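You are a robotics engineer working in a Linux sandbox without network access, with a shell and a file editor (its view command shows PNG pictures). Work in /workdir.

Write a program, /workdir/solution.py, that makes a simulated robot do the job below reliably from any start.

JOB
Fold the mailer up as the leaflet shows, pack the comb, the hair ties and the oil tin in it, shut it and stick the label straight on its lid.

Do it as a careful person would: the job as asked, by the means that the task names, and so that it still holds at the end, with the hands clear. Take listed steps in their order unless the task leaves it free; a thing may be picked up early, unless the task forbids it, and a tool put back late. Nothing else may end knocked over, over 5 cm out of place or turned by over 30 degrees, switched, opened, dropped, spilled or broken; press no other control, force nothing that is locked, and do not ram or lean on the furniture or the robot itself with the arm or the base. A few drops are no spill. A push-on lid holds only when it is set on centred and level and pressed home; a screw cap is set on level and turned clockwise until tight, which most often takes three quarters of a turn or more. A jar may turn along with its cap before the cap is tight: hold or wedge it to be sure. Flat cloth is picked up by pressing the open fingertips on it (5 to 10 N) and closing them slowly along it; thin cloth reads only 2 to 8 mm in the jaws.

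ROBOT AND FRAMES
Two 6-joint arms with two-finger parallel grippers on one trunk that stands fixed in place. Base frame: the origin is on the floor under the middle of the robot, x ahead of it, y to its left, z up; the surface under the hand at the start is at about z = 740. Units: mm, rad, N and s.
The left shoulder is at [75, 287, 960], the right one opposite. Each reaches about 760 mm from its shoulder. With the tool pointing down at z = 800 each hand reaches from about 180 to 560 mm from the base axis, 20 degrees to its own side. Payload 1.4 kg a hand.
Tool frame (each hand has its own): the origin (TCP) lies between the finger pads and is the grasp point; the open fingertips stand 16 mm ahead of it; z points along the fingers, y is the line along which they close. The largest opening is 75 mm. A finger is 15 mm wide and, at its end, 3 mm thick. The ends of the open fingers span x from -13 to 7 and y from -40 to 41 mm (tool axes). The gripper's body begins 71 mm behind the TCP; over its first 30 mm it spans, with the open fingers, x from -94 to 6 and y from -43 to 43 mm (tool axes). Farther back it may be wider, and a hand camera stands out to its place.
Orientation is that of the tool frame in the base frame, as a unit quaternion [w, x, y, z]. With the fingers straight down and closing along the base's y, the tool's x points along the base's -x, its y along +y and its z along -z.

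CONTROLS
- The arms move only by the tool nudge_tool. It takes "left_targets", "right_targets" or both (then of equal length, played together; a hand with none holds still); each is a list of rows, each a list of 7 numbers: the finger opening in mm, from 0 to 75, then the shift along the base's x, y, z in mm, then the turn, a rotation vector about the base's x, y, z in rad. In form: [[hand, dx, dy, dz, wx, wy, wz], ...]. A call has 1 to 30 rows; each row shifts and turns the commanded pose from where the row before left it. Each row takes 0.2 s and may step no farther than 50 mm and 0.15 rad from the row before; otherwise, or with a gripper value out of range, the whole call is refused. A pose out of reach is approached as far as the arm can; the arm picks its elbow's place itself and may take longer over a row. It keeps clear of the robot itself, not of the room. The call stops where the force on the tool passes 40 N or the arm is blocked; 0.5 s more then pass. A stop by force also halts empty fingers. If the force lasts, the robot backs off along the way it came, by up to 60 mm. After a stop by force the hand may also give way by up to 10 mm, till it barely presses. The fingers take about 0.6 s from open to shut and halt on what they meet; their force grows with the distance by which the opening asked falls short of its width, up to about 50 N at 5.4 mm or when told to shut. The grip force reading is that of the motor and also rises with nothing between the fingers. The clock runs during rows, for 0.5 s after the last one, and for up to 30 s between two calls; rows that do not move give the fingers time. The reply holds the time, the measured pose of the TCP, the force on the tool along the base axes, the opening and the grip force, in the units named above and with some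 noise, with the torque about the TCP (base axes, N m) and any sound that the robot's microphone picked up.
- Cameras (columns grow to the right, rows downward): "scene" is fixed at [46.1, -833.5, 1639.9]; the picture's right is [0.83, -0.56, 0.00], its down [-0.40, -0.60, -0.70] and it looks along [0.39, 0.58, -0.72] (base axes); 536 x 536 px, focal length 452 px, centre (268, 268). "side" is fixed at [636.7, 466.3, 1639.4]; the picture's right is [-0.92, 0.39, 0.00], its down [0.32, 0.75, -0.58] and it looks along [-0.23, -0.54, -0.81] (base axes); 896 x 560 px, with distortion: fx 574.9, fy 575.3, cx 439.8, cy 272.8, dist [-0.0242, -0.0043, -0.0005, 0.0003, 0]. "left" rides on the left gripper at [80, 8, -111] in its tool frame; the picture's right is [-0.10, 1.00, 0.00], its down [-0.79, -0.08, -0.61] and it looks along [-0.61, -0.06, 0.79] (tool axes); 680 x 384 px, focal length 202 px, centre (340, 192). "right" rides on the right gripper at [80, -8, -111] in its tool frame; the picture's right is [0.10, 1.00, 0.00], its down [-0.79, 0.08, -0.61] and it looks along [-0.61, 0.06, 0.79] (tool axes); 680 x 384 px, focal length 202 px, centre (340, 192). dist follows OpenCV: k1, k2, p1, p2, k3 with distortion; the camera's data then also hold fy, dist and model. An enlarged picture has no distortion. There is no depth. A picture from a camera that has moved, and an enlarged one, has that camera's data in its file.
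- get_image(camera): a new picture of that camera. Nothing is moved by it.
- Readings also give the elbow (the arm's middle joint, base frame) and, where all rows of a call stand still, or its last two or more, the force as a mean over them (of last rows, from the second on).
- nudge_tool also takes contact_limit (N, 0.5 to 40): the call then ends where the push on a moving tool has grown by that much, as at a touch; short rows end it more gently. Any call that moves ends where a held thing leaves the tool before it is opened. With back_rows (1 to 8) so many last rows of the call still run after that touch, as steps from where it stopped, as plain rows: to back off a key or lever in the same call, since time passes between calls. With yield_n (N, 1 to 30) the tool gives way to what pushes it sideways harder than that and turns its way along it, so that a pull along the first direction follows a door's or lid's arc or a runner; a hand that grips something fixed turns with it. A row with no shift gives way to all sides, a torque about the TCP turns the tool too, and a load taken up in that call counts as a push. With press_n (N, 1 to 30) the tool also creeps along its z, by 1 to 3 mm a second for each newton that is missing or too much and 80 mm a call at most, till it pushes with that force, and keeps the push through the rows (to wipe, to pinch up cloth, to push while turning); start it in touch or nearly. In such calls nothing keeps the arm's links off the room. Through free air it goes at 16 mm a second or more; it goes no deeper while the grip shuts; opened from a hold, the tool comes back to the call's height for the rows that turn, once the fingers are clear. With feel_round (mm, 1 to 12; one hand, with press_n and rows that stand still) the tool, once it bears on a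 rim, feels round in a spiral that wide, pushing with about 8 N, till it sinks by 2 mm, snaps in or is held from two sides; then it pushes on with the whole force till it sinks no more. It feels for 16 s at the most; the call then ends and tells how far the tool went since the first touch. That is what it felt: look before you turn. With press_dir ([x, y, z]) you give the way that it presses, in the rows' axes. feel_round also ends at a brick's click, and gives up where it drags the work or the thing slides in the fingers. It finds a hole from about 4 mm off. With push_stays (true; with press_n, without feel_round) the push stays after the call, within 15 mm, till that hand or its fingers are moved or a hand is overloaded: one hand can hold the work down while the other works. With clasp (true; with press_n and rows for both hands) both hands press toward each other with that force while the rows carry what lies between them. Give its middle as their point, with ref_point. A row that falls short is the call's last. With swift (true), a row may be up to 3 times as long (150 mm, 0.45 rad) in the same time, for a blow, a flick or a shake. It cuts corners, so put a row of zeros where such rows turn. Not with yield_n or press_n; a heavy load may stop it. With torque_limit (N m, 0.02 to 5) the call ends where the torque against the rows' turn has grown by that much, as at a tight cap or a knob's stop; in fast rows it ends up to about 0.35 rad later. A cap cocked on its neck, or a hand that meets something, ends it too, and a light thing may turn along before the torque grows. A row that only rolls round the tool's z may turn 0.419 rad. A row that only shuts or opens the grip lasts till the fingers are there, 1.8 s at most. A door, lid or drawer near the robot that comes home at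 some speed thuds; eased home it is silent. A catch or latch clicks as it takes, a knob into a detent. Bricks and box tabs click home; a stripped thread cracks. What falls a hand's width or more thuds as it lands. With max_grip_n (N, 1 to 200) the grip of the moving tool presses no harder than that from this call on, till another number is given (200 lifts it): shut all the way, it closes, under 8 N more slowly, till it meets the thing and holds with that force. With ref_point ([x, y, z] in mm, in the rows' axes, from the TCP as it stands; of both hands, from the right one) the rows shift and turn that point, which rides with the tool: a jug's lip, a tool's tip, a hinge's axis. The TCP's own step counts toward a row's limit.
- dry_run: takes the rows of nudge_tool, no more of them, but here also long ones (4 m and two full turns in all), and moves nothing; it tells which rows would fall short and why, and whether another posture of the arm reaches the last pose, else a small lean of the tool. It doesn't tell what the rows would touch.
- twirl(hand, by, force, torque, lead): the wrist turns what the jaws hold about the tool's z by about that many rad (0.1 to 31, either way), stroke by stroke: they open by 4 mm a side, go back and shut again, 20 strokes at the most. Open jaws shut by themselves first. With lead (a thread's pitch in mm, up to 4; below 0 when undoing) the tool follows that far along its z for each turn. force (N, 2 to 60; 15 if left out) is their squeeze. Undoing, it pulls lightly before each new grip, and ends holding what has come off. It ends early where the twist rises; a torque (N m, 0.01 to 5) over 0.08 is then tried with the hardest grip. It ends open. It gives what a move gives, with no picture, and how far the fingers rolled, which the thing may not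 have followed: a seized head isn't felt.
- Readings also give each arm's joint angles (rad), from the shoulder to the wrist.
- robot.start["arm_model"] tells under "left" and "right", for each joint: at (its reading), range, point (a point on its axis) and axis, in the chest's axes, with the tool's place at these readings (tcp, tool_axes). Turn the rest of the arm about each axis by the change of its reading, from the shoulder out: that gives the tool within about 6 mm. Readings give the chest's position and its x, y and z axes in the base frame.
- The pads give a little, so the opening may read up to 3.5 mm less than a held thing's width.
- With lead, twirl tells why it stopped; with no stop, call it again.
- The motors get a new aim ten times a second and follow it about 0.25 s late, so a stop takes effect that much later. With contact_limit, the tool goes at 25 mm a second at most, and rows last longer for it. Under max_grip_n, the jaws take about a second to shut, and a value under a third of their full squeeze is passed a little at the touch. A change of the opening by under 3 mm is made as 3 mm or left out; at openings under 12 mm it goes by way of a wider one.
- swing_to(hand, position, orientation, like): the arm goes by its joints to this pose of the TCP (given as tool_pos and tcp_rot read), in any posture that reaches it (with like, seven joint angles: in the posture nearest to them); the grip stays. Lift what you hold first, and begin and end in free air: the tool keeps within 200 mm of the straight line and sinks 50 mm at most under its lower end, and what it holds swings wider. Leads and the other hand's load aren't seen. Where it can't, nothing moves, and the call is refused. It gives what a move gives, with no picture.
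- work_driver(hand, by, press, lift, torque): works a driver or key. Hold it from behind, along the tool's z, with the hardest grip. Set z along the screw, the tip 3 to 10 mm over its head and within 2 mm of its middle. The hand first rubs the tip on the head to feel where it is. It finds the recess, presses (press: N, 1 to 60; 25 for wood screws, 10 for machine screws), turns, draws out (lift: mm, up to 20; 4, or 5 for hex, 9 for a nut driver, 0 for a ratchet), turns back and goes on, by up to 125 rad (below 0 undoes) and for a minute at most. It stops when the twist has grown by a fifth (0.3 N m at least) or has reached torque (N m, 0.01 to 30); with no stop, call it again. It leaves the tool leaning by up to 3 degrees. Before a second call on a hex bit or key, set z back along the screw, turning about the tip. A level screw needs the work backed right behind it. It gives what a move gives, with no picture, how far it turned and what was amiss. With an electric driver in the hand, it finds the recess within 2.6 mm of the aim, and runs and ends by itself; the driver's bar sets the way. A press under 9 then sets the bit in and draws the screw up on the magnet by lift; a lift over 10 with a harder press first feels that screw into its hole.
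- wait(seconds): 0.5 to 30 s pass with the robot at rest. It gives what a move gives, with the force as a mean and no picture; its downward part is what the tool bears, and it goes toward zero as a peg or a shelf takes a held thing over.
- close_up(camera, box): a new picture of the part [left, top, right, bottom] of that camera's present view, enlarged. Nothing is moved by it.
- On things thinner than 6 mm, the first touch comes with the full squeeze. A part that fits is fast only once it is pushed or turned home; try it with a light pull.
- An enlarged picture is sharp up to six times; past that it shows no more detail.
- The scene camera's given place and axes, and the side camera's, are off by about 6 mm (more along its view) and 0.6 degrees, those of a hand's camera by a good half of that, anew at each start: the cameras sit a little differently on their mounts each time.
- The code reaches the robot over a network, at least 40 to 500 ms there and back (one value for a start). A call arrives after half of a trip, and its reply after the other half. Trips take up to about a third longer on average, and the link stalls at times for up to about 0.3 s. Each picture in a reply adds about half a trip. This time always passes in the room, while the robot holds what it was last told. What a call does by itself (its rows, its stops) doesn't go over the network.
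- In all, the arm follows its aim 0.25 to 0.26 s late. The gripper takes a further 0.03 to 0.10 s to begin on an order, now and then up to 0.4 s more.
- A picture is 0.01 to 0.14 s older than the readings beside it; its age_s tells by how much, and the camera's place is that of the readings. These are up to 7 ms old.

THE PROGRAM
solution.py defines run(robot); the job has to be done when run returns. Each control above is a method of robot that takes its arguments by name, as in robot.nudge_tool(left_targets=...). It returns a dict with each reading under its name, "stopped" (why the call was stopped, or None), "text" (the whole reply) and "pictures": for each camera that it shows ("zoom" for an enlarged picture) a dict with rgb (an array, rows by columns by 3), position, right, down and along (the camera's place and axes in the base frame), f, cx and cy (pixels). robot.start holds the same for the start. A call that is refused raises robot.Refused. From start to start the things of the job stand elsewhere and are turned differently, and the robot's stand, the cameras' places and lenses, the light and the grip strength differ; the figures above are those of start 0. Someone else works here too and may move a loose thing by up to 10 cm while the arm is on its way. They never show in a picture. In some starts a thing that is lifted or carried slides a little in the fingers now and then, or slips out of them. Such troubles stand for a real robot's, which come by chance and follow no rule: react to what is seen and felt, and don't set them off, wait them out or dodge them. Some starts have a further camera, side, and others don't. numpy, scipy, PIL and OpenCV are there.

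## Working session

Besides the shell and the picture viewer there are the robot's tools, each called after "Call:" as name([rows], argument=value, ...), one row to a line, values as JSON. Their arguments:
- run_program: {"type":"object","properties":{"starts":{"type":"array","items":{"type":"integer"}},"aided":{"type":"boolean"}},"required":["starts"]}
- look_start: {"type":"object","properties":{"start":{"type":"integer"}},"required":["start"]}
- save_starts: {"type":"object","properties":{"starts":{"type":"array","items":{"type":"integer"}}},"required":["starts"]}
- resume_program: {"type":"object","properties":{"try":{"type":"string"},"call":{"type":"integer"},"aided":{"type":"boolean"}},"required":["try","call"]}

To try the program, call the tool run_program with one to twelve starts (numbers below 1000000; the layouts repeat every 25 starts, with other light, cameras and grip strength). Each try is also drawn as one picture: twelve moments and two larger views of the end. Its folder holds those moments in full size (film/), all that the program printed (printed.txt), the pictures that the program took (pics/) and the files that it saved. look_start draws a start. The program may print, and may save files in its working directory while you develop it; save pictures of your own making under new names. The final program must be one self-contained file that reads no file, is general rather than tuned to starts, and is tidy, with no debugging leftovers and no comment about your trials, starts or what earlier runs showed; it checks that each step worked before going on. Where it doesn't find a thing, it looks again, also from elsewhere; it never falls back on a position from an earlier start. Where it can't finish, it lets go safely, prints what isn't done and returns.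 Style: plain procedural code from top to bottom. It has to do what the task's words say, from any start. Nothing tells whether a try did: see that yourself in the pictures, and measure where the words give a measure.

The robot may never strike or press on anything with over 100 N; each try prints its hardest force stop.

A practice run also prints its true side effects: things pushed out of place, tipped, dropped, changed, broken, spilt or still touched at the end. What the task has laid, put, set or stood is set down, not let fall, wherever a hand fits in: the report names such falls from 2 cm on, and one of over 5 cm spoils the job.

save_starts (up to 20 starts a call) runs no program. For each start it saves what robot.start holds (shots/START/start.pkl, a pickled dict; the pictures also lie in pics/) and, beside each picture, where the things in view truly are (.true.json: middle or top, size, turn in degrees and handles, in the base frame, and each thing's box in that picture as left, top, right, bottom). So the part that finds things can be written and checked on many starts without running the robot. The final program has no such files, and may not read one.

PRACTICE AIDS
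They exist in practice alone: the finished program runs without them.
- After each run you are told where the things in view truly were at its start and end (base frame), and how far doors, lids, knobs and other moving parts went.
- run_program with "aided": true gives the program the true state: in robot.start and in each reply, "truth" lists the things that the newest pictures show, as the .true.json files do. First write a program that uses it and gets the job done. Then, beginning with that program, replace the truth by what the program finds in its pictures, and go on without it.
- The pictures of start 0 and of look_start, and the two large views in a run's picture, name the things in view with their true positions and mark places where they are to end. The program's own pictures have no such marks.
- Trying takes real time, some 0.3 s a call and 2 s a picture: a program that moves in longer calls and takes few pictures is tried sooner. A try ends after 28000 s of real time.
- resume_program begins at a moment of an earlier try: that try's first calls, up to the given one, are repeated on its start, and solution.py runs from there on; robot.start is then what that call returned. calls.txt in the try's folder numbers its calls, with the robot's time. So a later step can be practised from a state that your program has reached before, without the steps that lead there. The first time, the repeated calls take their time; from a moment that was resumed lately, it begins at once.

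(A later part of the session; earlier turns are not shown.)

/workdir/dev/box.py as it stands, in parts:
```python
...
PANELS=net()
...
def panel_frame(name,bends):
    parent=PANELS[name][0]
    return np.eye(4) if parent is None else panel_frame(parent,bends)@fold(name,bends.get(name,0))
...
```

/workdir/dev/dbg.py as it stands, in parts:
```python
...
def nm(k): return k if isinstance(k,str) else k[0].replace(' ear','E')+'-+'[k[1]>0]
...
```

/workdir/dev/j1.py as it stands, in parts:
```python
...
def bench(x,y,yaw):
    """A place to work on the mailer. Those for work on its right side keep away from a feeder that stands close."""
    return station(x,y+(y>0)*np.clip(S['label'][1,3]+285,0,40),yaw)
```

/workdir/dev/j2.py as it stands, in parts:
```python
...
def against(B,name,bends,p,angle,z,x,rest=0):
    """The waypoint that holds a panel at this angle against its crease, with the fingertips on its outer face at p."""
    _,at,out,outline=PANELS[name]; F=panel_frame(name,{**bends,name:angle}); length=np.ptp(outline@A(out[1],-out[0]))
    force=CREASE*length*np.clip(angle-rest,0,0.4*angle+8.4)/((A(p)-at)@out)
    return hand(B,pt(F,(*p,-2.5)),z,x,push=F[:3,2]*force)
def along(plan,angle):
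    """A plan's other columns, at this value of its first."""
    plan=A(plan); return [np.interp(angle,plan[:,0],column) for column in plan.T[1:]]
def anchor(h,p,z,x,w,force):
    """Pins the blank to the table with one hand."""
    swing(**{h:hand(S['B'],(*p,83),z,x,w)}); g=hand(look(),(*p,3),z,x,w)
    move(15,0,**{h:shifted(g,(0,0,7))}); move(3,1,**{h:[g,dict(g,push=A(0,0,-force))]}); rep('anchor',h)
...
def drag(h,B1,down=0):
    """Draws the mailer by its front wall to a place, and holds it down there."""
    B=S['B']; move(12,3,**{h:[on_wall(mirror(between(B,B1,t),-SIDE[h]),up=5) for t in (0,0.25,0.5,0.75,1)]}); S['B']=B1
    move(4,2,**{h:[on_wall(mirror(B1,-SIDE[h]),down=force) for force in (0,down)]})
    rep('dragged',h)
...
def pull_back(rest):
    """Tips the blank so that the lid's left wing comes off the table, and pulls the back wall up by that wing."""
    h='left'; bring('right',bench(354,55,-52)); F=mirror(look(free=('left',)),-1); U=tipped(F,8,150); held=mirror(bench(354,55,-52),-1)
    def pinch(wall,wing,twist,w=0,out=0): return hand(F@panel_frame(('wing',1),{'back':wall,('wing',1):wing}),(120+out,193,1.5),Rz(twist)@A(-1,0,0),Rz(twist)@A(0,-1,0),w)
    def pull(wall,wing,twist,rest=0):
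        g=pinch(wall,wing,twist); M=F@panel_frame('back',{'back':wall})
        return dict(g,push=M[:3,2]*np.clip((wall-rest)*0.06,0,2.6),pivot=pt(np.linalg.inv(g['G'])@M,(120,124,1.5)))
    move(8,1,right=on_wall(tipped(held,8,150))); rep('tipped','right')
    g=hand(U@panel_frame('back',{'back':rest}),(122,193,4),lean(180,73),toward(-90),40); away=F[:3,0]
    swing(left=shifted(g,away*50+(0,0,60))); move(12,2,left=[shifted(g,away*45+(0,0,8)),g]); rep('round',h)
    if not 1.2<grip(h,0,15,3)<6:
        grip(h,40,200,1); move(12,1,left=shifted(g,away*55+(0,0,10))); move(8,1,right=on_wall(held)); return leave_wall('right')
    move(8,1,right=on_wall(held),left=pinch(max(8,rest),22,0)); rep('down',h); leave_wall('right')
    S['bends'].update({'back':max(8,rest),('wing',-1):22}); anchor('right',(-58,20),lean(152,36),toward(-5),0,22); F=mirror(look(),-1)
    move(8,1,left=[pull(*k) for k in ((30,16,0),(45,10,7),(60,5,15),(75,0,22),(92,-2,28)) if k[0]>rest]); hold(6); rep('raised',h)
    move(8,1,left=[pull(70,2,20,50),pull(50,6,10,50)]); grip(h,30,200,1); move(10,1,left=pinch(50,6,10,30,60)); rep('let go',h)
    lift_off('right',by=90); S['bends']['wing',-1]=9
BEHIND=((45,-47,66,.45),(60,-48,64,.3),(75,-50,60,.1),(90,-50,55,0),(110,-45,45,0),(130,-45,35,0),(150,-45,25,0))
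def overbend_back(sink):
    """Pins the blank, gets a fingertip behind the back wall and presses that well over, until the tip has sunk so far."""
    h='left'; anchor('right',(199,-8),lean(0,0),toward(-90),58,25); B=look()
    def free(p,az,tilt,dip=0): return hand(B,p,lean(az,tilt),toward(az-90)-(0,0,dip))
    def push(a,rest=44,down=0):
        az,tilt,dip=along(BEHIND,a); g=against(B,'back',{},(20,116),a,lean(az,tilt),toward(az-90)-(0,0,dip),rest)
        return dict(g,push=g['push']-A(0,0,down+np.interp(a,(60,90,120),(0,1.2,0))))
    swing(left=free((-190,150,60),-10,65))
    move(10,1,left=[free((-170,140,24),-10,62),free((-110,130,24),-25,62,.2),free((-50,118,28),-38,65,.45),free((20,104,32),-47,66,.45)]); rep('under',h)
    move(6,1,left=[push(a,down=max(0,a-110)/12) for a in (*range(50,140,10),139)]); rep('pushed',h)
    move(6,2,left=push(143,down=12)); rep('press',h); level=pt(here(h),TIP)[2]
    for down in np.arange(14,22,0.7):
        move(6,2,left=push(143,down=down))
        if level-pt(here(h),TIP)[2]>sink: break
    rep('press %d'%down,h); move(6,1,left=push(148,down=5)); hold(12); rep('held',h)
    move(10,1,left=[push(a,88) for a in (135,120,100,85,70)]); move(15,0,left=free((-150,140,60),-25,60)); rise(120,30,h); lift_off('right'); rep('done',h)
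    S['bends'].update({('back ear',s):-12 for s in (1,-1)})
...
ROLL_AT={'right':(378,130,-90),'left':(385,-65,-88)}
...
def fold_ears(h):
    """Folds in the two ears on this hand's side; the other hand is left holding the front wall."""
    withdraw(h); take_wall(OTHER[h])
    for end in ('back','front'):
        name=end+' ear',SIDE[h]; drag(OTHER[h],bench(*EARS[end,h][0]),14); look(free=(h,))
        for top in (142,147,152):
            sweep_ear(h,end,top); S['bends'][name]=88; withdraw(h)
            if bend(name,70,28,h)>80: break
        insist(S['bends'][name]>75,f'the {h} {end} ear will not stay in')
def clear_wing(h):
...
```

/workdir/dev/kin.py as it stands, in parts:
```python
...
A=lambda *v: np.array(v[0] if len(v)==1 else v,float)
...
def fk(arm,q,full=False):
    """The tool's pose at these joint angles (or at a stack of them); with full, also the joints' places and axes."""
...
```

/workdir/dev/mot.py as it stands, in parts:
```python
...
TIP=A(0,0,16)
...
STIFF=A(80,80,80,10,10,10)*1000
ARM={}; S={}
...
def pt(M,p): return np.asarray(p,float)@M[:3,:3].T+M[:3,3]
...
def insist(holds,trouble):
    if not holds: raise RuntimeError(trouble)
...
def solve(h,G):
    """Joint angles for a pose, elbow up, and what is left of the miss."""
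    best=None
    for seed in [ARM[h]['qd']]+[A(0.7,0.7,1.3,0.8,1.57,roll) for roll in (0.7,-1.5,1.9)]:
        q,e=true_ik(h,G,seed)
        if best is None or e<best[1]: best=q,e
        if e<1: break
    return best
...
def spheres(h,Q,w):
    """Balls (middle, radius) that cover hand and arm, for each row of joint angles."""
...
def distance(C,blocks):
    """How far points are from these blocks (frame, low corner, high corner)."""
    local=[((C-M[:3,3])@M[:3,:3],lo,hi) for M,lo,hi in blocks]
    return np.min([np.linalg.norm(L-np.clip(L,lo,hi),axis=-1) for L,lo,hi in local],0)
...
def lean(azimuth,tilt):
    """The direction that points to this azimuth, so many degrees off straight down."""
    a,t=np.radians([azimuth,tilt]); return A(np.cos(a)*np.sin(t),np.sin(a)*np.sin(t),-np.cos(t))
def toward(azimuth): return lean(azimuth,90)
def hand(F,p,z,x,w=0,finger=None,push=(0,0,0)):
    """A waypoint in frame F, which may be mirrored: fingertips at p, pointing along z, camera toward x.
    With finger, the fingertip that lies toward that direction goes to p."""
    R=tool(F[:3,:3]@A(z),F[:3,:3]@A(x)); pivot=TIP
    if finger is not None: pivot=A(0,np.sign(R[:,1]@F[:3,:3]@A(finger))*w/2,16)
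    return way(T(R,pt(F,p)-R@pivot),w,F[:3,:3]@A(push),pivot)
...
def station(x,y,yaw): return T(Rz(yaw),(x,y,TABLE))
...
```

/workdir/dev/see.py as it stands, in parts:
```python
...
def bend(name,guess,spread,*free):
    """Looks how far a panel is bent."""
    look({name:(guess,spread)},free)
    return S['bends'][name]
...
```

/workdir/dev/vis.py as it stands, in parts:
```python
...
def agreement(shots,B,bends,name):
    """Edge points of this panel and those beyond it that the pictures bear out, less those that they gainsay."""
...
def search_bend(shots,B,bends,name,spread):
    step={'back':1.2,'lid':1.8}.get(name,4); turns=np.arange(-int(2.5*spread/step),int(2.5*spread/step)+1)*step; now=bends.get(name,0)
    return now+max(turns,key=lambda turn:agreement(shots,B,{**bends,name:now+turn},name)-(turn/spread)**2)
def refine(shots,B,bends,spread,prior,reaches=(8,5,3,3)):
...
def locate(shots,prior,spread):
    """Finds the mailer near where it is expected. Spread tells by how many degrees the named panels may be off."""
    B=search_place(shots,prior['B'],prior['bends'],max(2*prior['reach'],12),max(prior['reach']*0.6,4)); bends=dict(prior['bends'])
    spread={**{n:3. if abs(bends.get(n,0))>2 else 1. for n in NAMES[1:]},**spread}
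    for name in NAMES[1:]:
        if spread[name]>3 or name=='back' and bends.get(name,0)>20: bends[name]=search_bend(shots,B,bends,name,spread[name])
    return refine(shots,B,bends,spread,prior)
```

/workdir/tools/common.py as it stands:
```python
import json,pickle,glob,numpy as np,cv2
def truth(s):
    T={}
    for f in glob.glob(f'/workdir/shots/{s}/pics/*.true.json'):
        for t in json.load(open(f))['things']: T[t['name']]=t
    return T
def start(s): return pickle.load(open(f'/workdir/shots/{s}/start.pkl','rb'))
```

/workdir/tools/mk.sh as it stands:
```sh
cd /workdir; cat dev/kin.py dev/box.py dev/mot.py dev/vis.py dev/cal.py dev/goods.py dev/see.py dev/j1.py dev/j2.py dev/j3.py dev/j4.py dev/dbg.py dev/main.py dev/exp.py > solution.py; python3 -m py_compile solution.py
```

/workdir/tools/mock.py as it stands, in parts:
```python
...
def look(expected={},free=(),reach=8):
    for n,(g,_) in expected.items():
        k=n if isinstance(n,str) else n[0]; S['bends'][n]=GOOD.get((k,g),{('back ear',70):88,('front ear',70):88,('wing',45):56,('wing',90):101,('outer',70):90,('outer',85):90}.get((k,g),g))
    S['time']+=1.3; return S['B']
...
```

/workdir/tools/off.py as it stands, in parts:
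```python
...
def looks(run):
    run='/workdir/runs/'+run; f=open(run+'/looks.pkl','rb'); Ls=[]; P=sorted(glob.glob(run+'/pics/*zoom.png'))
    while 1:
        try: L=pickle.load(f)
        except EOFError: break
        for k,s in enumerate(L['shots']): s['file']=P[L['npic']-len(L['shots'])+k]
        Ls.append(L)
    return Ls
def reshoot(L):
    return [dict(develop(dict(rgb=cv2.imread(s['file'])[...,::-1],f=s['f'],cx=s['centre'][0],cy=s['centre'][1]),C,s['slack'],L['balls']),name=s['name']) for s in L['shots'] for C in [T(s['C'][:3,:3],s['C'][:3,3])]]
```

View /workdir/view/a.png

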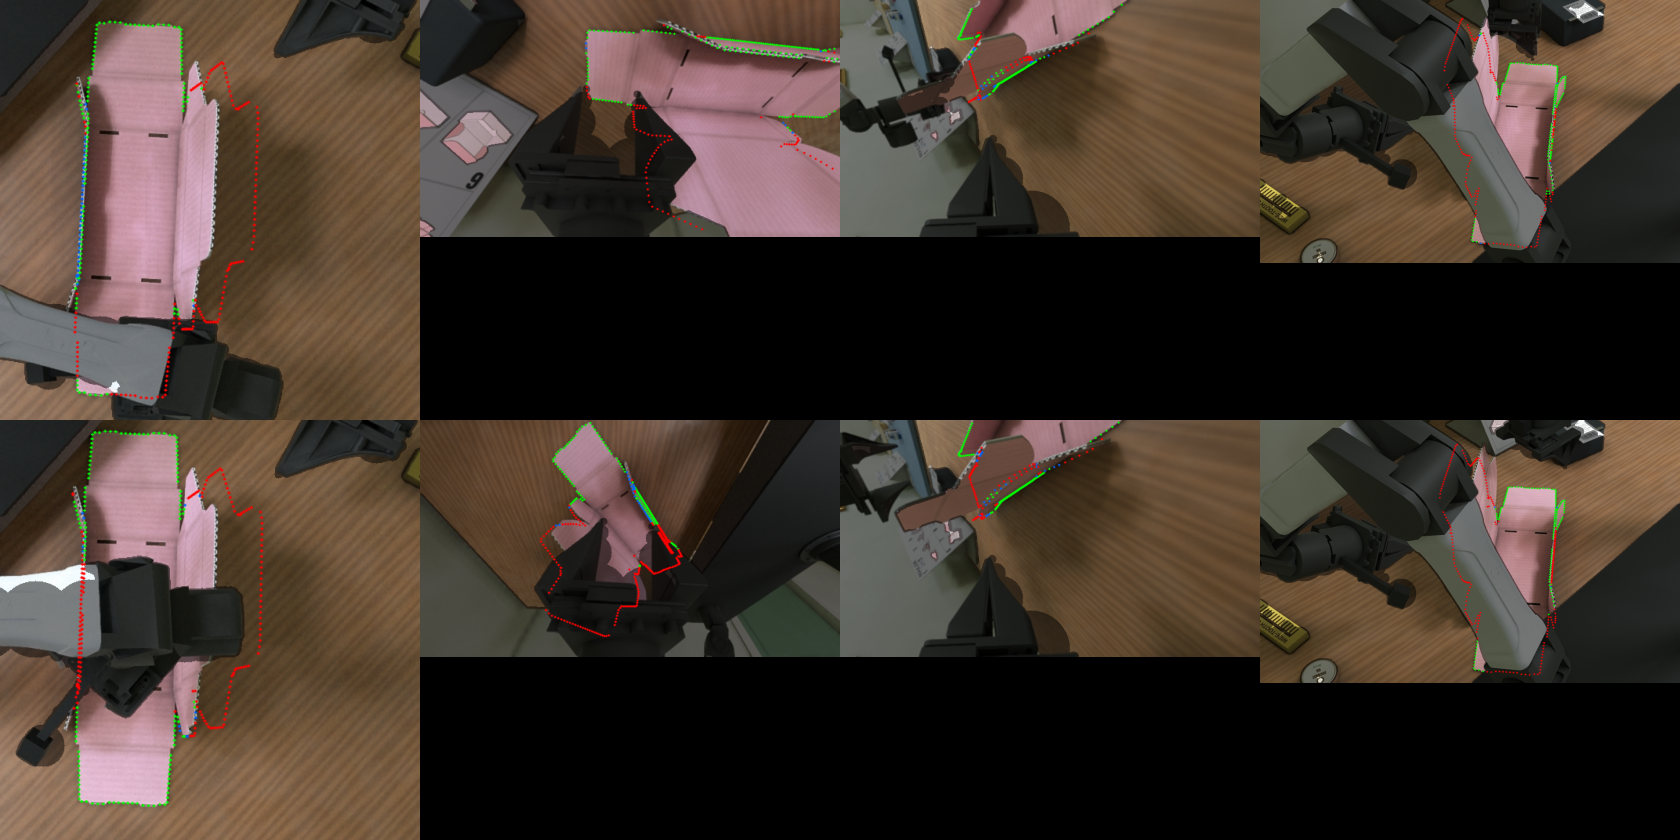

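```bash
cd /workdir && cat > /tmp/a.py <<'E'
exec(open('/workdir/tools/off.py').read())
Ls=looks('074_start108'); ims=[]
for k in (24,28):
    L=Ls[k]; sh=reshoot(L); b=dict(L['bends0'],back=78); 
    for s in (1,-1):
        b['front ear',s]=-14
        if k>20: b['back ear',s]=-12
    fit=locate(sh,dict(B=L['B0'],bends=b,reach=L['wide']),L['spread']); print(k,fit['share'],fit['count'],fit['blur'],fit['bends']['back'])
B=station(354,55,-52)
def show(h,g):
    q,e=solve(h,g['G']); M,P,X=fk(ARM[h],q,True); C,r=spheres(h,q[None],0)
    print(h,np.degrees(q)); print(' joints',P.round().tolist()); print(' in box',pt(np.linalg.inv(B),P).round().tolist()); print(' motor',C[0,16:18].round().tolist(),pt(np.linalg.inv(B),C[0,16:18]).round().tolist())
def free(p,az,tilt,dip=0): return hand(B,p,lean(az,tilt),toward(az-90)-(0,0,dip))
for k in (((-170,140,24),-10,62),((-110,130,24),-25,62,.2),((-50,118,28),-38,65,.45),((20,104,32),-47,66,.45)): show('left',free(*k))
show('right',hand(B,(-58,20,3),lean(152,36),toward(-5)))
E
python3 /tmp/a.py; grep -h "under l\|anchor r" runs/074_*/out.txt | cut -c1-150; grep -c leant runs/07*/out.txt; cat runs/074_start108/printed.txt | head
```

```text
24 0.8088077336197637 753 0.869232386923608 87.94135305374243
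28 0.8058035714285714 722 0.8780406050982084 87.55005533640018
left [-27.7  42.2 128.5   8.8  28.    0.7]
 joints [[60.0, 300.0, 919.0], [78.0, 309.0, 960.0], [235.0, 391.0, 1156.0], [322.0, 438.0, 924.0], [358.0, 456.0, 850.0], [338.0, 410.0, 833.0]]
 in box [[-374.0, -81.0, 179.0], [-370.0, -61.0, 220.0], [-339.0, 113.0, 416.0], [-321.0, 211.0, 184.0], [-314.0, 250.0, 110.0], [-290.0, 206.0, 93.0]]
 motor [[363.0, 458.0, 849.0], [378.0, 466.0, 850.0]] [[-312.0, 255.0, 109.0], [-309.0, 272.0, 110.0]]
left [-14.2  46.5 114.2  21.5  28.  -12.6]
 joints [[60.0, 300.0, 919.0], [79.0, 305.0, 960.0], [265.0, 352.0, 1142.0], [398.0, 385.0, 930.0], [434.0, 394.0, 855.0], [403.0, 354.0, 840.0]]
 in box [[-374.0, -81.0, 179.0], [-366.0, -63.0, 220.0], [-289.0, 112.0, 402.0], [-233.0, 238.0, 190.0], [-218.0, 272.0, 115.0], [-206.0, 223.0, 100.0]]
 motor [[439.0, 395.0, 854.0], [456.0, 399.0, 853.0]] [[-215.0, 276.0, 114.0], [-208.0, 292.0, 113.0]]
left [ -3.6  53.9  96.1  37.8  25.2 -30.8]
 joints [[60.0, 300.0, 919.0], [80.0, 301.0, 960.0], [293.0, 315.0, 1116.0], [467.0, 326.0, 934.0], [496.0, 328.0, 855.0], [457.0, 293.0, 845.0]]
 in box [[-374.0, -81.0, 179.0], [-363.0, -64.0, 220.0], [-242.0, 112.0, 376.0], [-144.0, 256.0, 194.0], [-127.0, 280.0, 115.0], [-124.0, 228.0, 105.0]]
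 motor [[501.0, 327.0, 853.0], [518.0, 328.0, 851.0]] [[-124.0, 284.0, 113.0], [-114.0, 297.0, 111.0]]
left [  5.7  63.7  74.3  49.3  24.2 -30.4]
 joints [[60.0, 300.0, 919.0], [80.0, 298.0, 960.0], [315.0, 274.0, 1077.0], [523.0, 254.0, 935.0], [552.0, 251.0, 856.0], [508.0, 223.0, 847.0]]
 in box [[-374.0, -81.0, 179.0], [-360.0, -66.0, 220.0], [-197.0, 105.0, 337.0], [-53.0, 255.0, 195.0], [-32.0, 277.0, 116.0], [-37.0, 225.0, 107.0]]
 motor [[558.0, 249.0, 855.0], [574.0, 247.0, 853.0]] [[-28.0, 280.0, 115.0], [-16.0, 292.0, 113.0]]
right [ 51.5  45.  100.    9.2  63.9 -70.2]
 joints [[60.0, -300.0, 919.0], [72.0, -284.0, 960.0], [189.0, -138.0, 1147.0], [307.0, 10.0, 980.0], [349.0, 63.0, 930.0], [323.0, 55.0, 885.0]]
 in box [[99.0, -450.0, 179.0], [94.0, -431.0, 220.0], [51.0, -249.0, 407.0], [7.0, -65.0, 240.0], [-9.0, 1.0, 190.0], [-19.0, -24.0, 145.0]]
 motor [[352.0, 67.0, 932.0], [362.0, 79.0, 939.0]] [[-11.0, 6.0, 192.0], [-14.0, 21.0, 199.0]]
379/587 anchor r [-54  12  -7] e [  4  -8 -10] F [ 1 -4 27] w 0.0 o [ 1  0 -1] B [ 1 -1  0] bw=6 fw=88 lfe=-15 llw=22
401/626 anchor r [196 -10  -3] e [-3 -2 -6] F [ 1  0 30] w 57.6 o [1 4 0] B [ 0 -1  0] llw=7 rfe=-15
407/638 under l [ 20 106  32] e [0 2 0] F [-1 -3  2] w 0.0 o [-3 -2 -6] B [ 1 -1  0] bw=49 llw=9 rfe=-15
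281/481 anchor r [-56  10  -7] e [  2 -10 -10] F [ 0 -1 24] w 0.0 o [ 1 -4 -1] B [1 1 0] bw=6 fw=89 lfe=-15 llw=22
307/524 anchor r [197  -9  -3] e [-2 -1 -6] F [ 1  0 26] w 57.9 o [1 0 0] B [-1  1  0] llw=7 rfe=-15
317/538 under l [ 15 129  43] e [-5 25 11] F [-3 -1  3] w 0.0 o [-2 -1 -6] B [2 1 0] bw=41 llw=10 rfe=-15 row=3 rwt=6
397/501 anchor r [-54  15  -4] e [ 4 -5 -7] F [ 1 -3 24] w 0.0 o [ 0 -1 -2] B [0 1 0] bw=6 fw=88 lfe=-14 llw=22
419/535 anchor r [198 -10  -2] e [-1 -2 -5] F [-1  0 27] w 57.6 o [-2  2 -3] B [ 0  1 -1] llw=7 rfe=-14
425/545 under l [ 14 128  41] e [-6 24  9] F [-3 -2  2] w 0.0 o [-1 -2 -5] B [ 1  1 -1] bw=41 llw=9 rfe=-14 row=3 rwt=7
269/450 anchor r [-59  23   4] e [0 0 0] F [ 1 -1  5] w 0.0 o [0 0 0] B [ 0 -1  0] bw=6 fw=88 lfe=-14 llw=22
309/518 anchor r [197  -9  -1] e [-2 -1 -4] F [ 0 -1 28] w 57.4 o [1 1 4] B [ 0 -1 -1] bw=40 fw=87 llw=6 rfe=-14
315/531 under l [ 19 106  29] e [-1  2 -3] F [-1 -3  1] w 0.0 o [-2 -1 -4] B [ 0 -1 -1] bw=49 llw=8 rfe=-14
252/395 anchor r [-55  13  -5] e [ 3 -7 -8] F [ 0 -4 24] w 0.0 o [ 1 -1  0] B [0 0 0] bw=7 fw=88 lfe=-13 llw=22
274/434 anchor r [196 -10  -2] e [-3 -2 -5] F [ 2 -2 27] w 57.8 o [0 3 0] B [0 0 0] llw=8 rfe=-13
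280/445 under l [ 22 107  33] e [2 3 1] F [-2 -4  1] w 0.0 o [-3 -2 -5] B [0 0 0] bw=49 llw=9 rfe=-13
runs/070_start22/out.txt:0
runs/071_start0/out.txt:0
runs/071_start13/out.txt:0
runs/071_start3/out.txt:0
runs/071_start9/out.txt:0
runs/073_start100/out.txt:0
runs/073_start108/out.txt:0
runs/073_start109/out.txt:0
runs/073_start113/out.txt:0
runs/074_start105/out.txt:1
runs/074_start108/out.txt:2
runs/074_start109/out.txt:2
runs/074_start113/out.txt:1
runs/074_start122/out.txt:1
runs/074_start123/out.txt:0
runs/075_start113/out.txt:0
runs/076_start113/out.txt:0
runs/077_start113/out.txt:0
runs/078_start113/out.txt:0
```

```bash
cd /workdir && cat > /tmp/a.py <<'E'
exec(open('/workdir/tools/off.py').read())
B=station(354,55,-52); h='left'
PART=['tip']*10+['body']*3+['stalk']*2+['cam']+['motor']*2+['link%d'%i for i in range(7)]+['wr']
def clear(g,a):
    q,e=solve(h,g['G']); C,r=spheres(h,q[None],0); P=fk(ARM[h],q,True)[1]; C=np.concatenate([C,[[(P[3]+P[4])/2]]],1); r=np.r_[r,30]
    b={'front':88,'back':a,('wing',-1):8}; out=[]
    for n in ('lid','flap',('wing',-1),('back ear',-1)):
        p=PANELS[n]; d=(distance(C,[(B@panel_frame(n,b),(*p[3].min(0),0),(*p[3].max(0),3))])-r)[0]
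        k=10+d[10:].argmin(); out.append('%s %s %d'%(nm(n),PART[k],d[k]))
        if n=='flap': k=18+d[18:].argmin(); out.append('%s %d'%(PART[k],d[k]))
    out.append('table %d'%(C[0,10:,2]-r[10:]-740).min()); out.append('j%d'%np.degrees(np.minimum(q-ARM[h]['lo'],ARM[h]['hi']-q).min()))
    return ' | '.join(out)
def free(p,az,tilt,dip=0): return hand(B,p,lean(az,tilt),toward(az-90)-(0,0,dip))
def push(a,X,az,tilt,dip): return against(B,'back',{},(X,116),a,lean(az,tilt),toward(az-90)-(0,0,dip),44)
if __name__=='__main__':
  for k in (((-170,140,24),-10,62),((-110,130,24),-25,62,.2),((-50,118,28),-38,65,.45),((-15,111,30),-42,65,.45),((20,104,32),-47,66,.45)): print(k,clear(free(*k),42))
  for a in (45,50,60,70,80,90,110): print(a,clear(push(a,20,*along(BEHIND,a)),a))
  for X in (-40,-70):
    for a in (45,50,60,70,80,90,110): print(X,a,clear(push(a,X,*along(BEHIND,a)),a))
E
python3 /tmp/a.py; cp /tmp/a.py tools/behind.py
```

```text
((-170, 140, 24), -10, 62) lid body 151 | flap body 156 | wr 204 | wing- body 99 | backE- body 123 | table 48 | j26
((-110, 130, 24), -25, 62, 0.2) lid body 72 | flap body 77 | wr 113 | wing- body 29 | backE- body 88 | table 44 | j26
((-50, 118, 28), -38, 65, 0.45) lid body 5 | flap body 7 | wr 31 | wing- body 3 | backE- cam 41 | table 27 | j23
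((-15, 111, 30), -42, 65, 0.45) lid body -2 | flap body -2 | wr 0 | wing- body 5 | backE- cam 22 | table 29 | j23
((20, 104, 32), -47, 66, 0.45) lid body -4 | flap body -4 | wr 0 | wing- cam 8 | backE- cam 25 | table 28 | j22
45 lid body -1 | flap body -1 | wr 6 | wing- cam 7 | backE- cam 27 | table 35 | j22
50 lid body 9 | flap link6 9 | link6 9 | wing- cam 8 | backE- cam 27 | table 43 | j22
60 lid cam 24 | flap link5 14 | link5 14 | wing- cam 9 | backE- cam 29 | table 58 | j24
70 lid cam 22 | flap link4 27 | link4 27 | wing- cam 9 | backE- cam 36 | table 77 | j26
80 lid cam 21 | flap link4 49 | link4 49 | wing- cam 12 | backE- cam 43 | table 90 | j29
90 lid cam 23 | flap cam 49 | link3 76 | wing- cam 17 | backE- cam 50 | table 95 | j33
110 lid cam 26 | flap cam 45 | link4 130 | wing- cam 24 | backE- cam 62 | table 109 | j43
-40 45 lid body -1 | flap body -1 | wr 17 | wing- body -1 | backE- cam 38 | table 35 | j23
-40 50 lid body 9 | flap body 9 | link6 22 | wing- body 9 | backE- cam 39 | table 43 | j24
-40 60 lid body 30 | flap body 31 | link5 35 | wing- body 30 | backE- cam 40 | table 58 | j25
-40 70 lid body 48 | flap body 53 | link5 53 | wing- cam 30 | backE- cam 44 | table 77 | j27
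-40 80 lid body 63 | flap body 71 | link4 73 | wing- cam 30 | backE- cam 49 | table 90 | j30
-40 90 lid stalk 71 | flap body 87 | link4 96 | wing- cam 32 | backE- cam 54 | table 95 | j33
-40 110 lid cam 69 | flap cam 83 | link5 145 | wing- cam 35 | backE- cam 64 | table 109 | j43
-70 45 lid body 6 | flap body 9 | link6 36 | wing- body 1 | backE- cam 60 | table 35 | j24
-70 50 lid body 14 | flap body 17 | link6 40 | wing- body 11 | backE- cam 60 | table 43 | j25
-70 60 lid body 33 | flap body 36 | link5 54 | wing- body 32 | backE- cam 60 | table 58 | j26
-70 70 lid body 50 | flap body 55 | link5 70 | wing- body 50 | backE- cam 63 | table 77 | j28
-70 80 lid body 64 | flap body 73 | link4 90 | wing- cam 53 | backE- cam 66 | table 90 | j31
-70 90 lid body 75 | flap body 88 | link4 111 | wing- cam 53 | backE- cam 69 | table 96 | j34
-70 110 lid body 86 | flap body 107 | link5 155 | wing- cam 52 | backE- cam 74 | table 109 | j43
```

```bash
cd /workdir && cat > /tmp/a.py <<'E'
exec(open('/workdir/tools/off.py').read())
for run in ('074_start109','074_start105','074_start113','074_start122','074_start123'):
  Ls=looks(run); last=None
  for k,L in enumerate(Ls):
    ears=[n for n in L['spread'] if 'ear' in n[0]]
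    if len(ears)!=1 or ears==last and run!='074_start109': continue
    if run=='074_start109' and k not in (43,47,48,53): continue
    last=ears; n=ears[0]
    for L in ([Ls[k-1]] if not Ls[k-1]['spread'] else [])+[L]:
        sh=reshoot(L); b=dict(L['bends'])
        print(run[-3:],k,nm(n),'true',L['tb'].get(n),' '.join('%3.0f'%agreement(sh,L['B'],{**b,n:a},n) for a in range(-20,110,8)))
print(list(range(-20,110,8)))
E
python3 /tmp/a.py; cat > /tmp/b.py <<'E'
exec(open('/workdir/tools/behind.py').read().split("if __name__")[0])
h='right'
for az,tilt,cam in ((152,36,-5),(140,36,-15),(130,36,-25),(140,30,-15),(125,30,-25),(115,25,-25)):
    g=hand(B,(-58,20,3),lean(az,tilt),toward(cam)); q,e=solve(h,g['G']); C,r=spheres(h,q[None],0); b={'front':88,'back':92}; out=[]
    for n in ('lid','flap','front',('front ear',1)):
        p=PANELS[n]; d=(distance(C,[(B@panel_frame(n,b),(*p[3].min(0),0),(*p[3].max(0),3))])-r)[0]; k=d.argmin(); out.append('%s %s %d'%(nm(n),PART[k],d[k]))
    M,P,X=fk(ARM[h],q,True)
    print(az,tilt,cam,np.degrees(q),e<1,out,'give',np.degrees(np.cross(X,pt(M,TIP)-P)@A(0,0,-20)/STIFF))
E
python3 /tmp/b.py
```

```text
109 43 backE+ true None   4  46   7  -1 -10 -16 -20 -19 -19 -10  -6  -5  -4  -3  -2  -2  -4
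109 43 backE+ true None -15  -8  -5   4  10  20   9   5   2   8  14  16  17  19  21  19  16
109 47 backE+ true None -11 -10  -5   5  10  12  13   5   4   7  17  17  18  20  19  19  18
109 48 backE+ true None -11  -9  -5   2   9  10   9   3   4   9  16  19  17  18  19  17  14
109 53 frontE+ true -13.9  16  39  16  -2 -11 -12 -10  -9  -1   2   3   3   4   4   4   4   4
109 53 frontE+ true 88.7  -1   4   4  -8 -15 -16 -11 -10  -3   0   1   2   2   3   3   3   3
105 42 backE+ true None  -6  53  34  -1 -14 -24 -28 -29 -25 -18 -16 -14 -14  -8  -5  -4  -1
105 42 backE+ true None -12  -9  -1   2   9   4   1  -1   2   5   9  14  21  33  33  24  20
105 44 frontE+ true -14.7  23  56  18   0 -12 -18 -20 -22 -23 -15 -15 -15 -16 -16  -8  -8  -7
105 44 frontE+ true 89.3 -13  -3  -2 -10 -15 -10 -10 -13 -10  -2  -0   2   5  15  24  15  11
113 31 backE+ true None  34  83  15  -8 -16 -23 -28 -33 -26 -20 -21 -20 -20 -20 -18 -12 -12
113 31 backE+ true None -13 -11  -2   4   6   8   3   5  11  15  17  17  25  55  54  29  22
113 33 frontE+ true -14.1  20  70  15  -4 -12 -19 -14 -14 -13 -14 -15 -15 -16 -16 -10  -9  -9
113 33 frontE+ true 88.5 -18 -11  -2  -9 -14 -10  -4  -2   0  -0   1   6  13  30  36  23  13
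122 27 backE+ true None  37  69  13  -4 -13 -17 -21 -23 -20 -15 -13 -15 -15 -10  -9  -8  -8
122 27 backE+ true None  -7   0   4   5   8  17   5   1   3   9  10   8   9  29  27  12   7
122 29 frontE+ true -13.2  15  77  18  -1 -13 -20 -20 -23 -18 -15 -15 -15 -16 -16 -12 -12 -12
122 29 frontE+ true 91.1 -13  -2  -2  -8 -13 -14 -11 -13  -6  -3  -0   2   6  14  24  18   9
[-20, -12, -4, 4, 12, 20, 28, 36, 44, 52, 60, 68, 76, 84, 92, 100, 108]
152 36 -5 [ 51.5  45.  100.    9.2  63.9 -70.2] True ['lid motor 1', 'flap motor -4', 'front tip 9', 'frontE+ cam 36'] give [ 0.   6.8  4.1 11.2  4.5  1.4]
140 36 -15 [ 53.5  43.2 104.8   1.1  70.6 -59. ] True ['lid tip 13', 'flap motor 10', 'front tip 4', 'frontE+ cam 16'] give [ 0.   6.8  4.2 13.   2.5  1.5]
130 36 -25 [ 55.4  42.6 106.7  -3.1  76.9 -48.6] True ['lid tip 10', 'flap motor 19', 'front cam -11', 'frontE+ cam 11'] give [ 0.   6.8  4.3 13.8  0.9  1.5]
140 30 -15 [ 54.8  45.3  97.5  11.4  74.1 -57.8] True ['lid tip 4', 'flap motor -4', 'front tip 10', 'frontE+ cam 25'] give [ 0.   6.8  4.1 10.5  1.5  1.2]
125 30 -25 [ 57.3  44.4 100.1   6.4  82.2 -47.4] True ['lid tip 3', 'flap motor 7', 'front cam 0', 'frontE+ cam 24'] give [ 0.   6.8  4.2 11.4 -0.7  1.4]
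115 25 -25 [ 59.6  46.8  93.9  14.3  88.5 -45.9] True ['lid tip 0', 'flap motor 0', 'front tip 10', 'frontE+ cam 41'] give [ 0.   6.8  4.   9.3 -2.8  1.4]
```

```bash
cd /workdir && python3 - <<'E'
import re
def sub(f,a,b,n=1):
    s=open(f).read(); assert s.count(a)>=1,(f,a); open(f,'w').write(s.replace(a,b))
sub('dev/vis.py',"name)-(turn/spread)**2)","name)-3*(turn/spread)**2)")
sub('dev/j2.py',"if bend(name,70,28,h)>80: break","if bend(name,87,42)>76: break")
sub('dev/j2.py',"insist(S['bends'][name]>75,f'the {h} {end} ear will not stay in')","insist(S['bends'][name]>70,f'the {h} {end} ear will not stay in'); S['bends'][name]=88")
sub('dev/j2.py',"anchor('right',(-58,20),lean(152,36),toward(-5),0,22)","anchor('right',(-58,21),lean(144,35),toward(-11),0,18)")
sub('dev/j2.py',"g=against(B,'back',{},(20,116),a,","g=against(B,'back',{},(np.interp(a,(68,95),(-50,10)),116),a,")
sub('dev/j2.py',"free((-110,130,24),-25,62,.2),free((-50,118,28),-38,65,.45),free((20,104,32),-47,66,.45)]","free((-120,130,24),-28,63,.25),free((-80,116,28),-40,65,.45),free((-50,104,32),-47,66,.45)]")
sub('tools/mock.py',"('back ear',70):88,('front ear',70):88,","")
open('dev/exp.py','w').write('''
_rs=roll_side
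def roll_side(h):
    if h=='right' and S.get('npic')==0: drag('left',bench(*ROLL_AT['right']),14); look()
    _rs(h)
''')
E
cat > tools/sub.py <<'E'
def sub(f,a,b):
    f='/workdir/'+f; s=open(f).read(); assert s.count(a)==1,(f,s.count(a),a); open(f,'w').write(s.replace(a,b))
E
sh tools/mk.sh; sed -i 's/^if __name__==.__main__.:/if __name__=="__main__":/' tools/behind.py; cat > /tmp/b.py <<'E'
exec(open('/workdir/tools/behind.py').read().split("if __name__")[0])
for k in (((-170,140,24),-10,62),((-145,135,24),-19,62,.12),((-120,130,24),-28,63,.25),((-100,123,26),-34,64,.35),((-80,116,28),-40,65,.45),((-50,104,32),-47,66,.45)): print(k,clear(free(*k),42))
E
python3 /tmp/b.py; python3 tools/mock.py 'clear_table,raise_front,raise_back,fold_sides,pack,fold_wings,shut,stick_label' 13 22 | cut -c1-220
```

```text
((-170, 140, 24), -10, 62) lid body 151 | flap body 156 | wr 204 | wing- body 99 | backE- body 123 | table 48 | j26
((-145, 135, 24), -19, 62, 0.12) lid body 115 | flap body 119 | wr 161 | wing- body 65 | backE- body 105 | table 49 | j26
((-120, 130, 24), -28, 63, 0.25) lid body 79 | flap body 83 | wr 119 | wing- body 35 | backE- body 93 | table 39 | j25
((-100, 123, 26), -34, 64, 0.35) lid body 51 | flap body 54 | wr 87 | wing- body 16 | backE- cam 84 | table 32 | j24
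((-80, 116, 28), -40, 65, 0.45) lid body 23 | flap body 27 | wr 55 | wing- body 6 | backE- cam 68 | table 27 | j24
((-50, 104, 32), -47, 66, 0.45) lid body -4 | flap body -3 | wr 17 | wing- body -4 | backE- cam 44 | table 28 | j24
layout 13
  peel:pinch label       r  j(13, 'l', 4) plat 66 arm 101 link (41, 'r', 'body', 'lid') block (-6, 'r', 'tip', 'label')
layout 22
  anchor:anchor          r  j(16, 'r', 4) plat 99 arm 121 link (21, 'r', 'cam', 'front') block (2, 'r', 'motor', 'leaflet')
  overbend_back:done     l  j(17, 'r', 4) plat 87 arm 87 link (-33, 'l', 'motor', 'flap') block (2, 'r', 'motor', 'leaflet')
  take_wall:wall         l  j(15, 'r', 4) plat 27 arm 211 link (50, 'l', 'cam', 'flap') block (5, 'r', 'motor', 'leaflet')
  tuck_in:home           l  j(43, 'r', 5) plat 66 arm 79 link (44, 'l', 'cam', 'outer-') block (8, 'r', 'motor', 'leaflet')
  peel:pinch label       r  j(17, 'l', 4) plat 66 arm 99 link (45, 'l', 'cam', 'outer-') block (-7, 'r', 'tip', 'label')
```

Call:
resume_program(try="074_start113", call=380, aided=true)

```text
start 113: the program ran to its end; ended at 1587 s after 452 calls; force stops 1, the hardest at 40 N; side effects: none; picture: runs/079_start113/film.png
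truly, at the start (base frame, mm): mailer middle [308.0, 137.0, 741.0], turned -122.0 degrees; comb middle [667.0, 275.0, 748.0], turned -27.0 degrees; mailer inside top [311.0, 135.0, 743.0], turned -122.0 degrees; hair ties middle [625.0, 391.0, 748.0], turned 176.0 degrees; oil tin middle [351.0, 429.0, 749.0], turned -60.0 degrees; label middle [506.0, -213.0, 815.0], turned -126.0 degrees; mailer right outer wall middle [237.0, 26.0, 741.0], turned to -0.0 degrees (shut 90.0, open 0.0); mailer right wall top middle [218.0, -4.0, 741.0], turned to 0.0 degrees (shut 90.0, open 0.0); mailer right back ear middle [319.0, -14.0, 741.0], turned to 0.0 degrees (shut 90.0, open 0.0); mailer right inner wall middle [199.0, -34.0, 741.0], turned to 0.0 degrees (shut 90.0, open 0.0); mailer right front ear middle [166.0, 83.0, 741.0], turned to -0.0 degrees (shut 90.0, open 0.0); mailer left front ear middle [297.0, 288.0, 741.0], turned to -0.0 degrees (shut 90.0, open 0.0); mailer back wall middle [385.0, 88.0, 741.0], turned to -0.0 degrees (shut 90.0, open 0.0); mailer right lid wing middle [401.0, -55.0, 741.0], turned to 0.0 degrees (shut 90.0, open 0.0); mailer front wall middle [231.0, 186.0, 741.0], turned to 0.0 degrees (shut 90.0, open 0.0); mailer left outer wall middle [378.0, 247.0, 741.0], turned to -0.0 degrees (shut 90.0, open 0.0)
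truly, at the end (base frame, mm): mailer middle [379.0, -40.0, 741.0], turned -56.0 degrees; comb middle [411.0, -21.0, 751.0], turned -56.0 degrees; mailer inside top [382.0, -38.0, 743.0], turned -56.0 degrees; hair ties middle [381.0, -70.0, 751.0], turned 124.0 degrees; oil tin middle [340.0, -12.0, 752.0], turned -151.0 degrees; label middle [388.0, -54.0, 806.0], turned -59.0 degrees; mailer right front ear middle [405.0, -137.0, 773.0], turned to 89.5 degrees (shut 90.0, open 0.0); mailer right wall top middle [433.0, -119.0, 806.0], turned to 94.0 degrees (shut 90.0, open 0.0); mailer front wall middle [330.0, -74.0, 774.0], turned to 89.4 degrees (shut 90.0, open 0.0); mailer tuck flap middle [332.0, -72.0, 773.0], turned to 88.3 degrees (shut 90.0, open 0.0); mailer right lid wing middle [428.0, -110.0, 780.0], turned to 94.3 degrees (shut 90.0, open 0.0); mailer right outer wall middle [435.0, -121.0, 774.0], turned to 89.6 degrees (shut 90.0, open 0.0); mailer right inner wall middle [431.0, -116.0, 774.0], turned to 85.3 degrees (shut 90.0, open 0.0); mailer lid middle [379.0, -40.0, 804.0], turned to 91.3 degrees (shut 90.0, open 0.0); mailer left wall top middle [325.0, 39.0, 806.0], turned to 92.0 degrees (shut 90.0, open 0.0); mailer left back ear middle [352.0, 57.0, 772.0], turned to 89.5 degrees (shut 90.0, open 0.0)
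truly, parts that move: mailer right outer wall turns from 90 (shut) to 0 (open) degrees: -0 at the start, -0 to 90.4 on the way, 89.6 at the end; mailer right wall top turns from 90 (shut) to 0 (open) degrees: 0 at the start, -0.3 to 99.2 on the way, 94 at the end; mailer right back ear turns from 90 (shut) to 0 (open) degrees: 0 at the start, 0 to 90.6 on the way, 89.5 at the end; mailer right inner wall turns from 90 (shut) to 0 (open) degrees: 0 at the start, 0 to 111 on the way, 85.3 at the end; mailer right front ear turns from 90 (shut) to 0 (open) degrees: -0 at the start, -0 to 90 on the way, 89.5 at the end; mailer left front ear turns from 90 (shut) to 0 (open) degrees: -0 at the start, -14.5 to 153.9 on the way, 89.5 at the end; mailer back wall turns from 90 (shut) to 0 (open) degrees: -0 at the start, -0 to 92.2 on the way, 91 at the end; mailer right lid wing turns from 90 (shut) to 0 (open) degrees: 0 at the start, 0 to 159 on the way, 94.3 at the end
```

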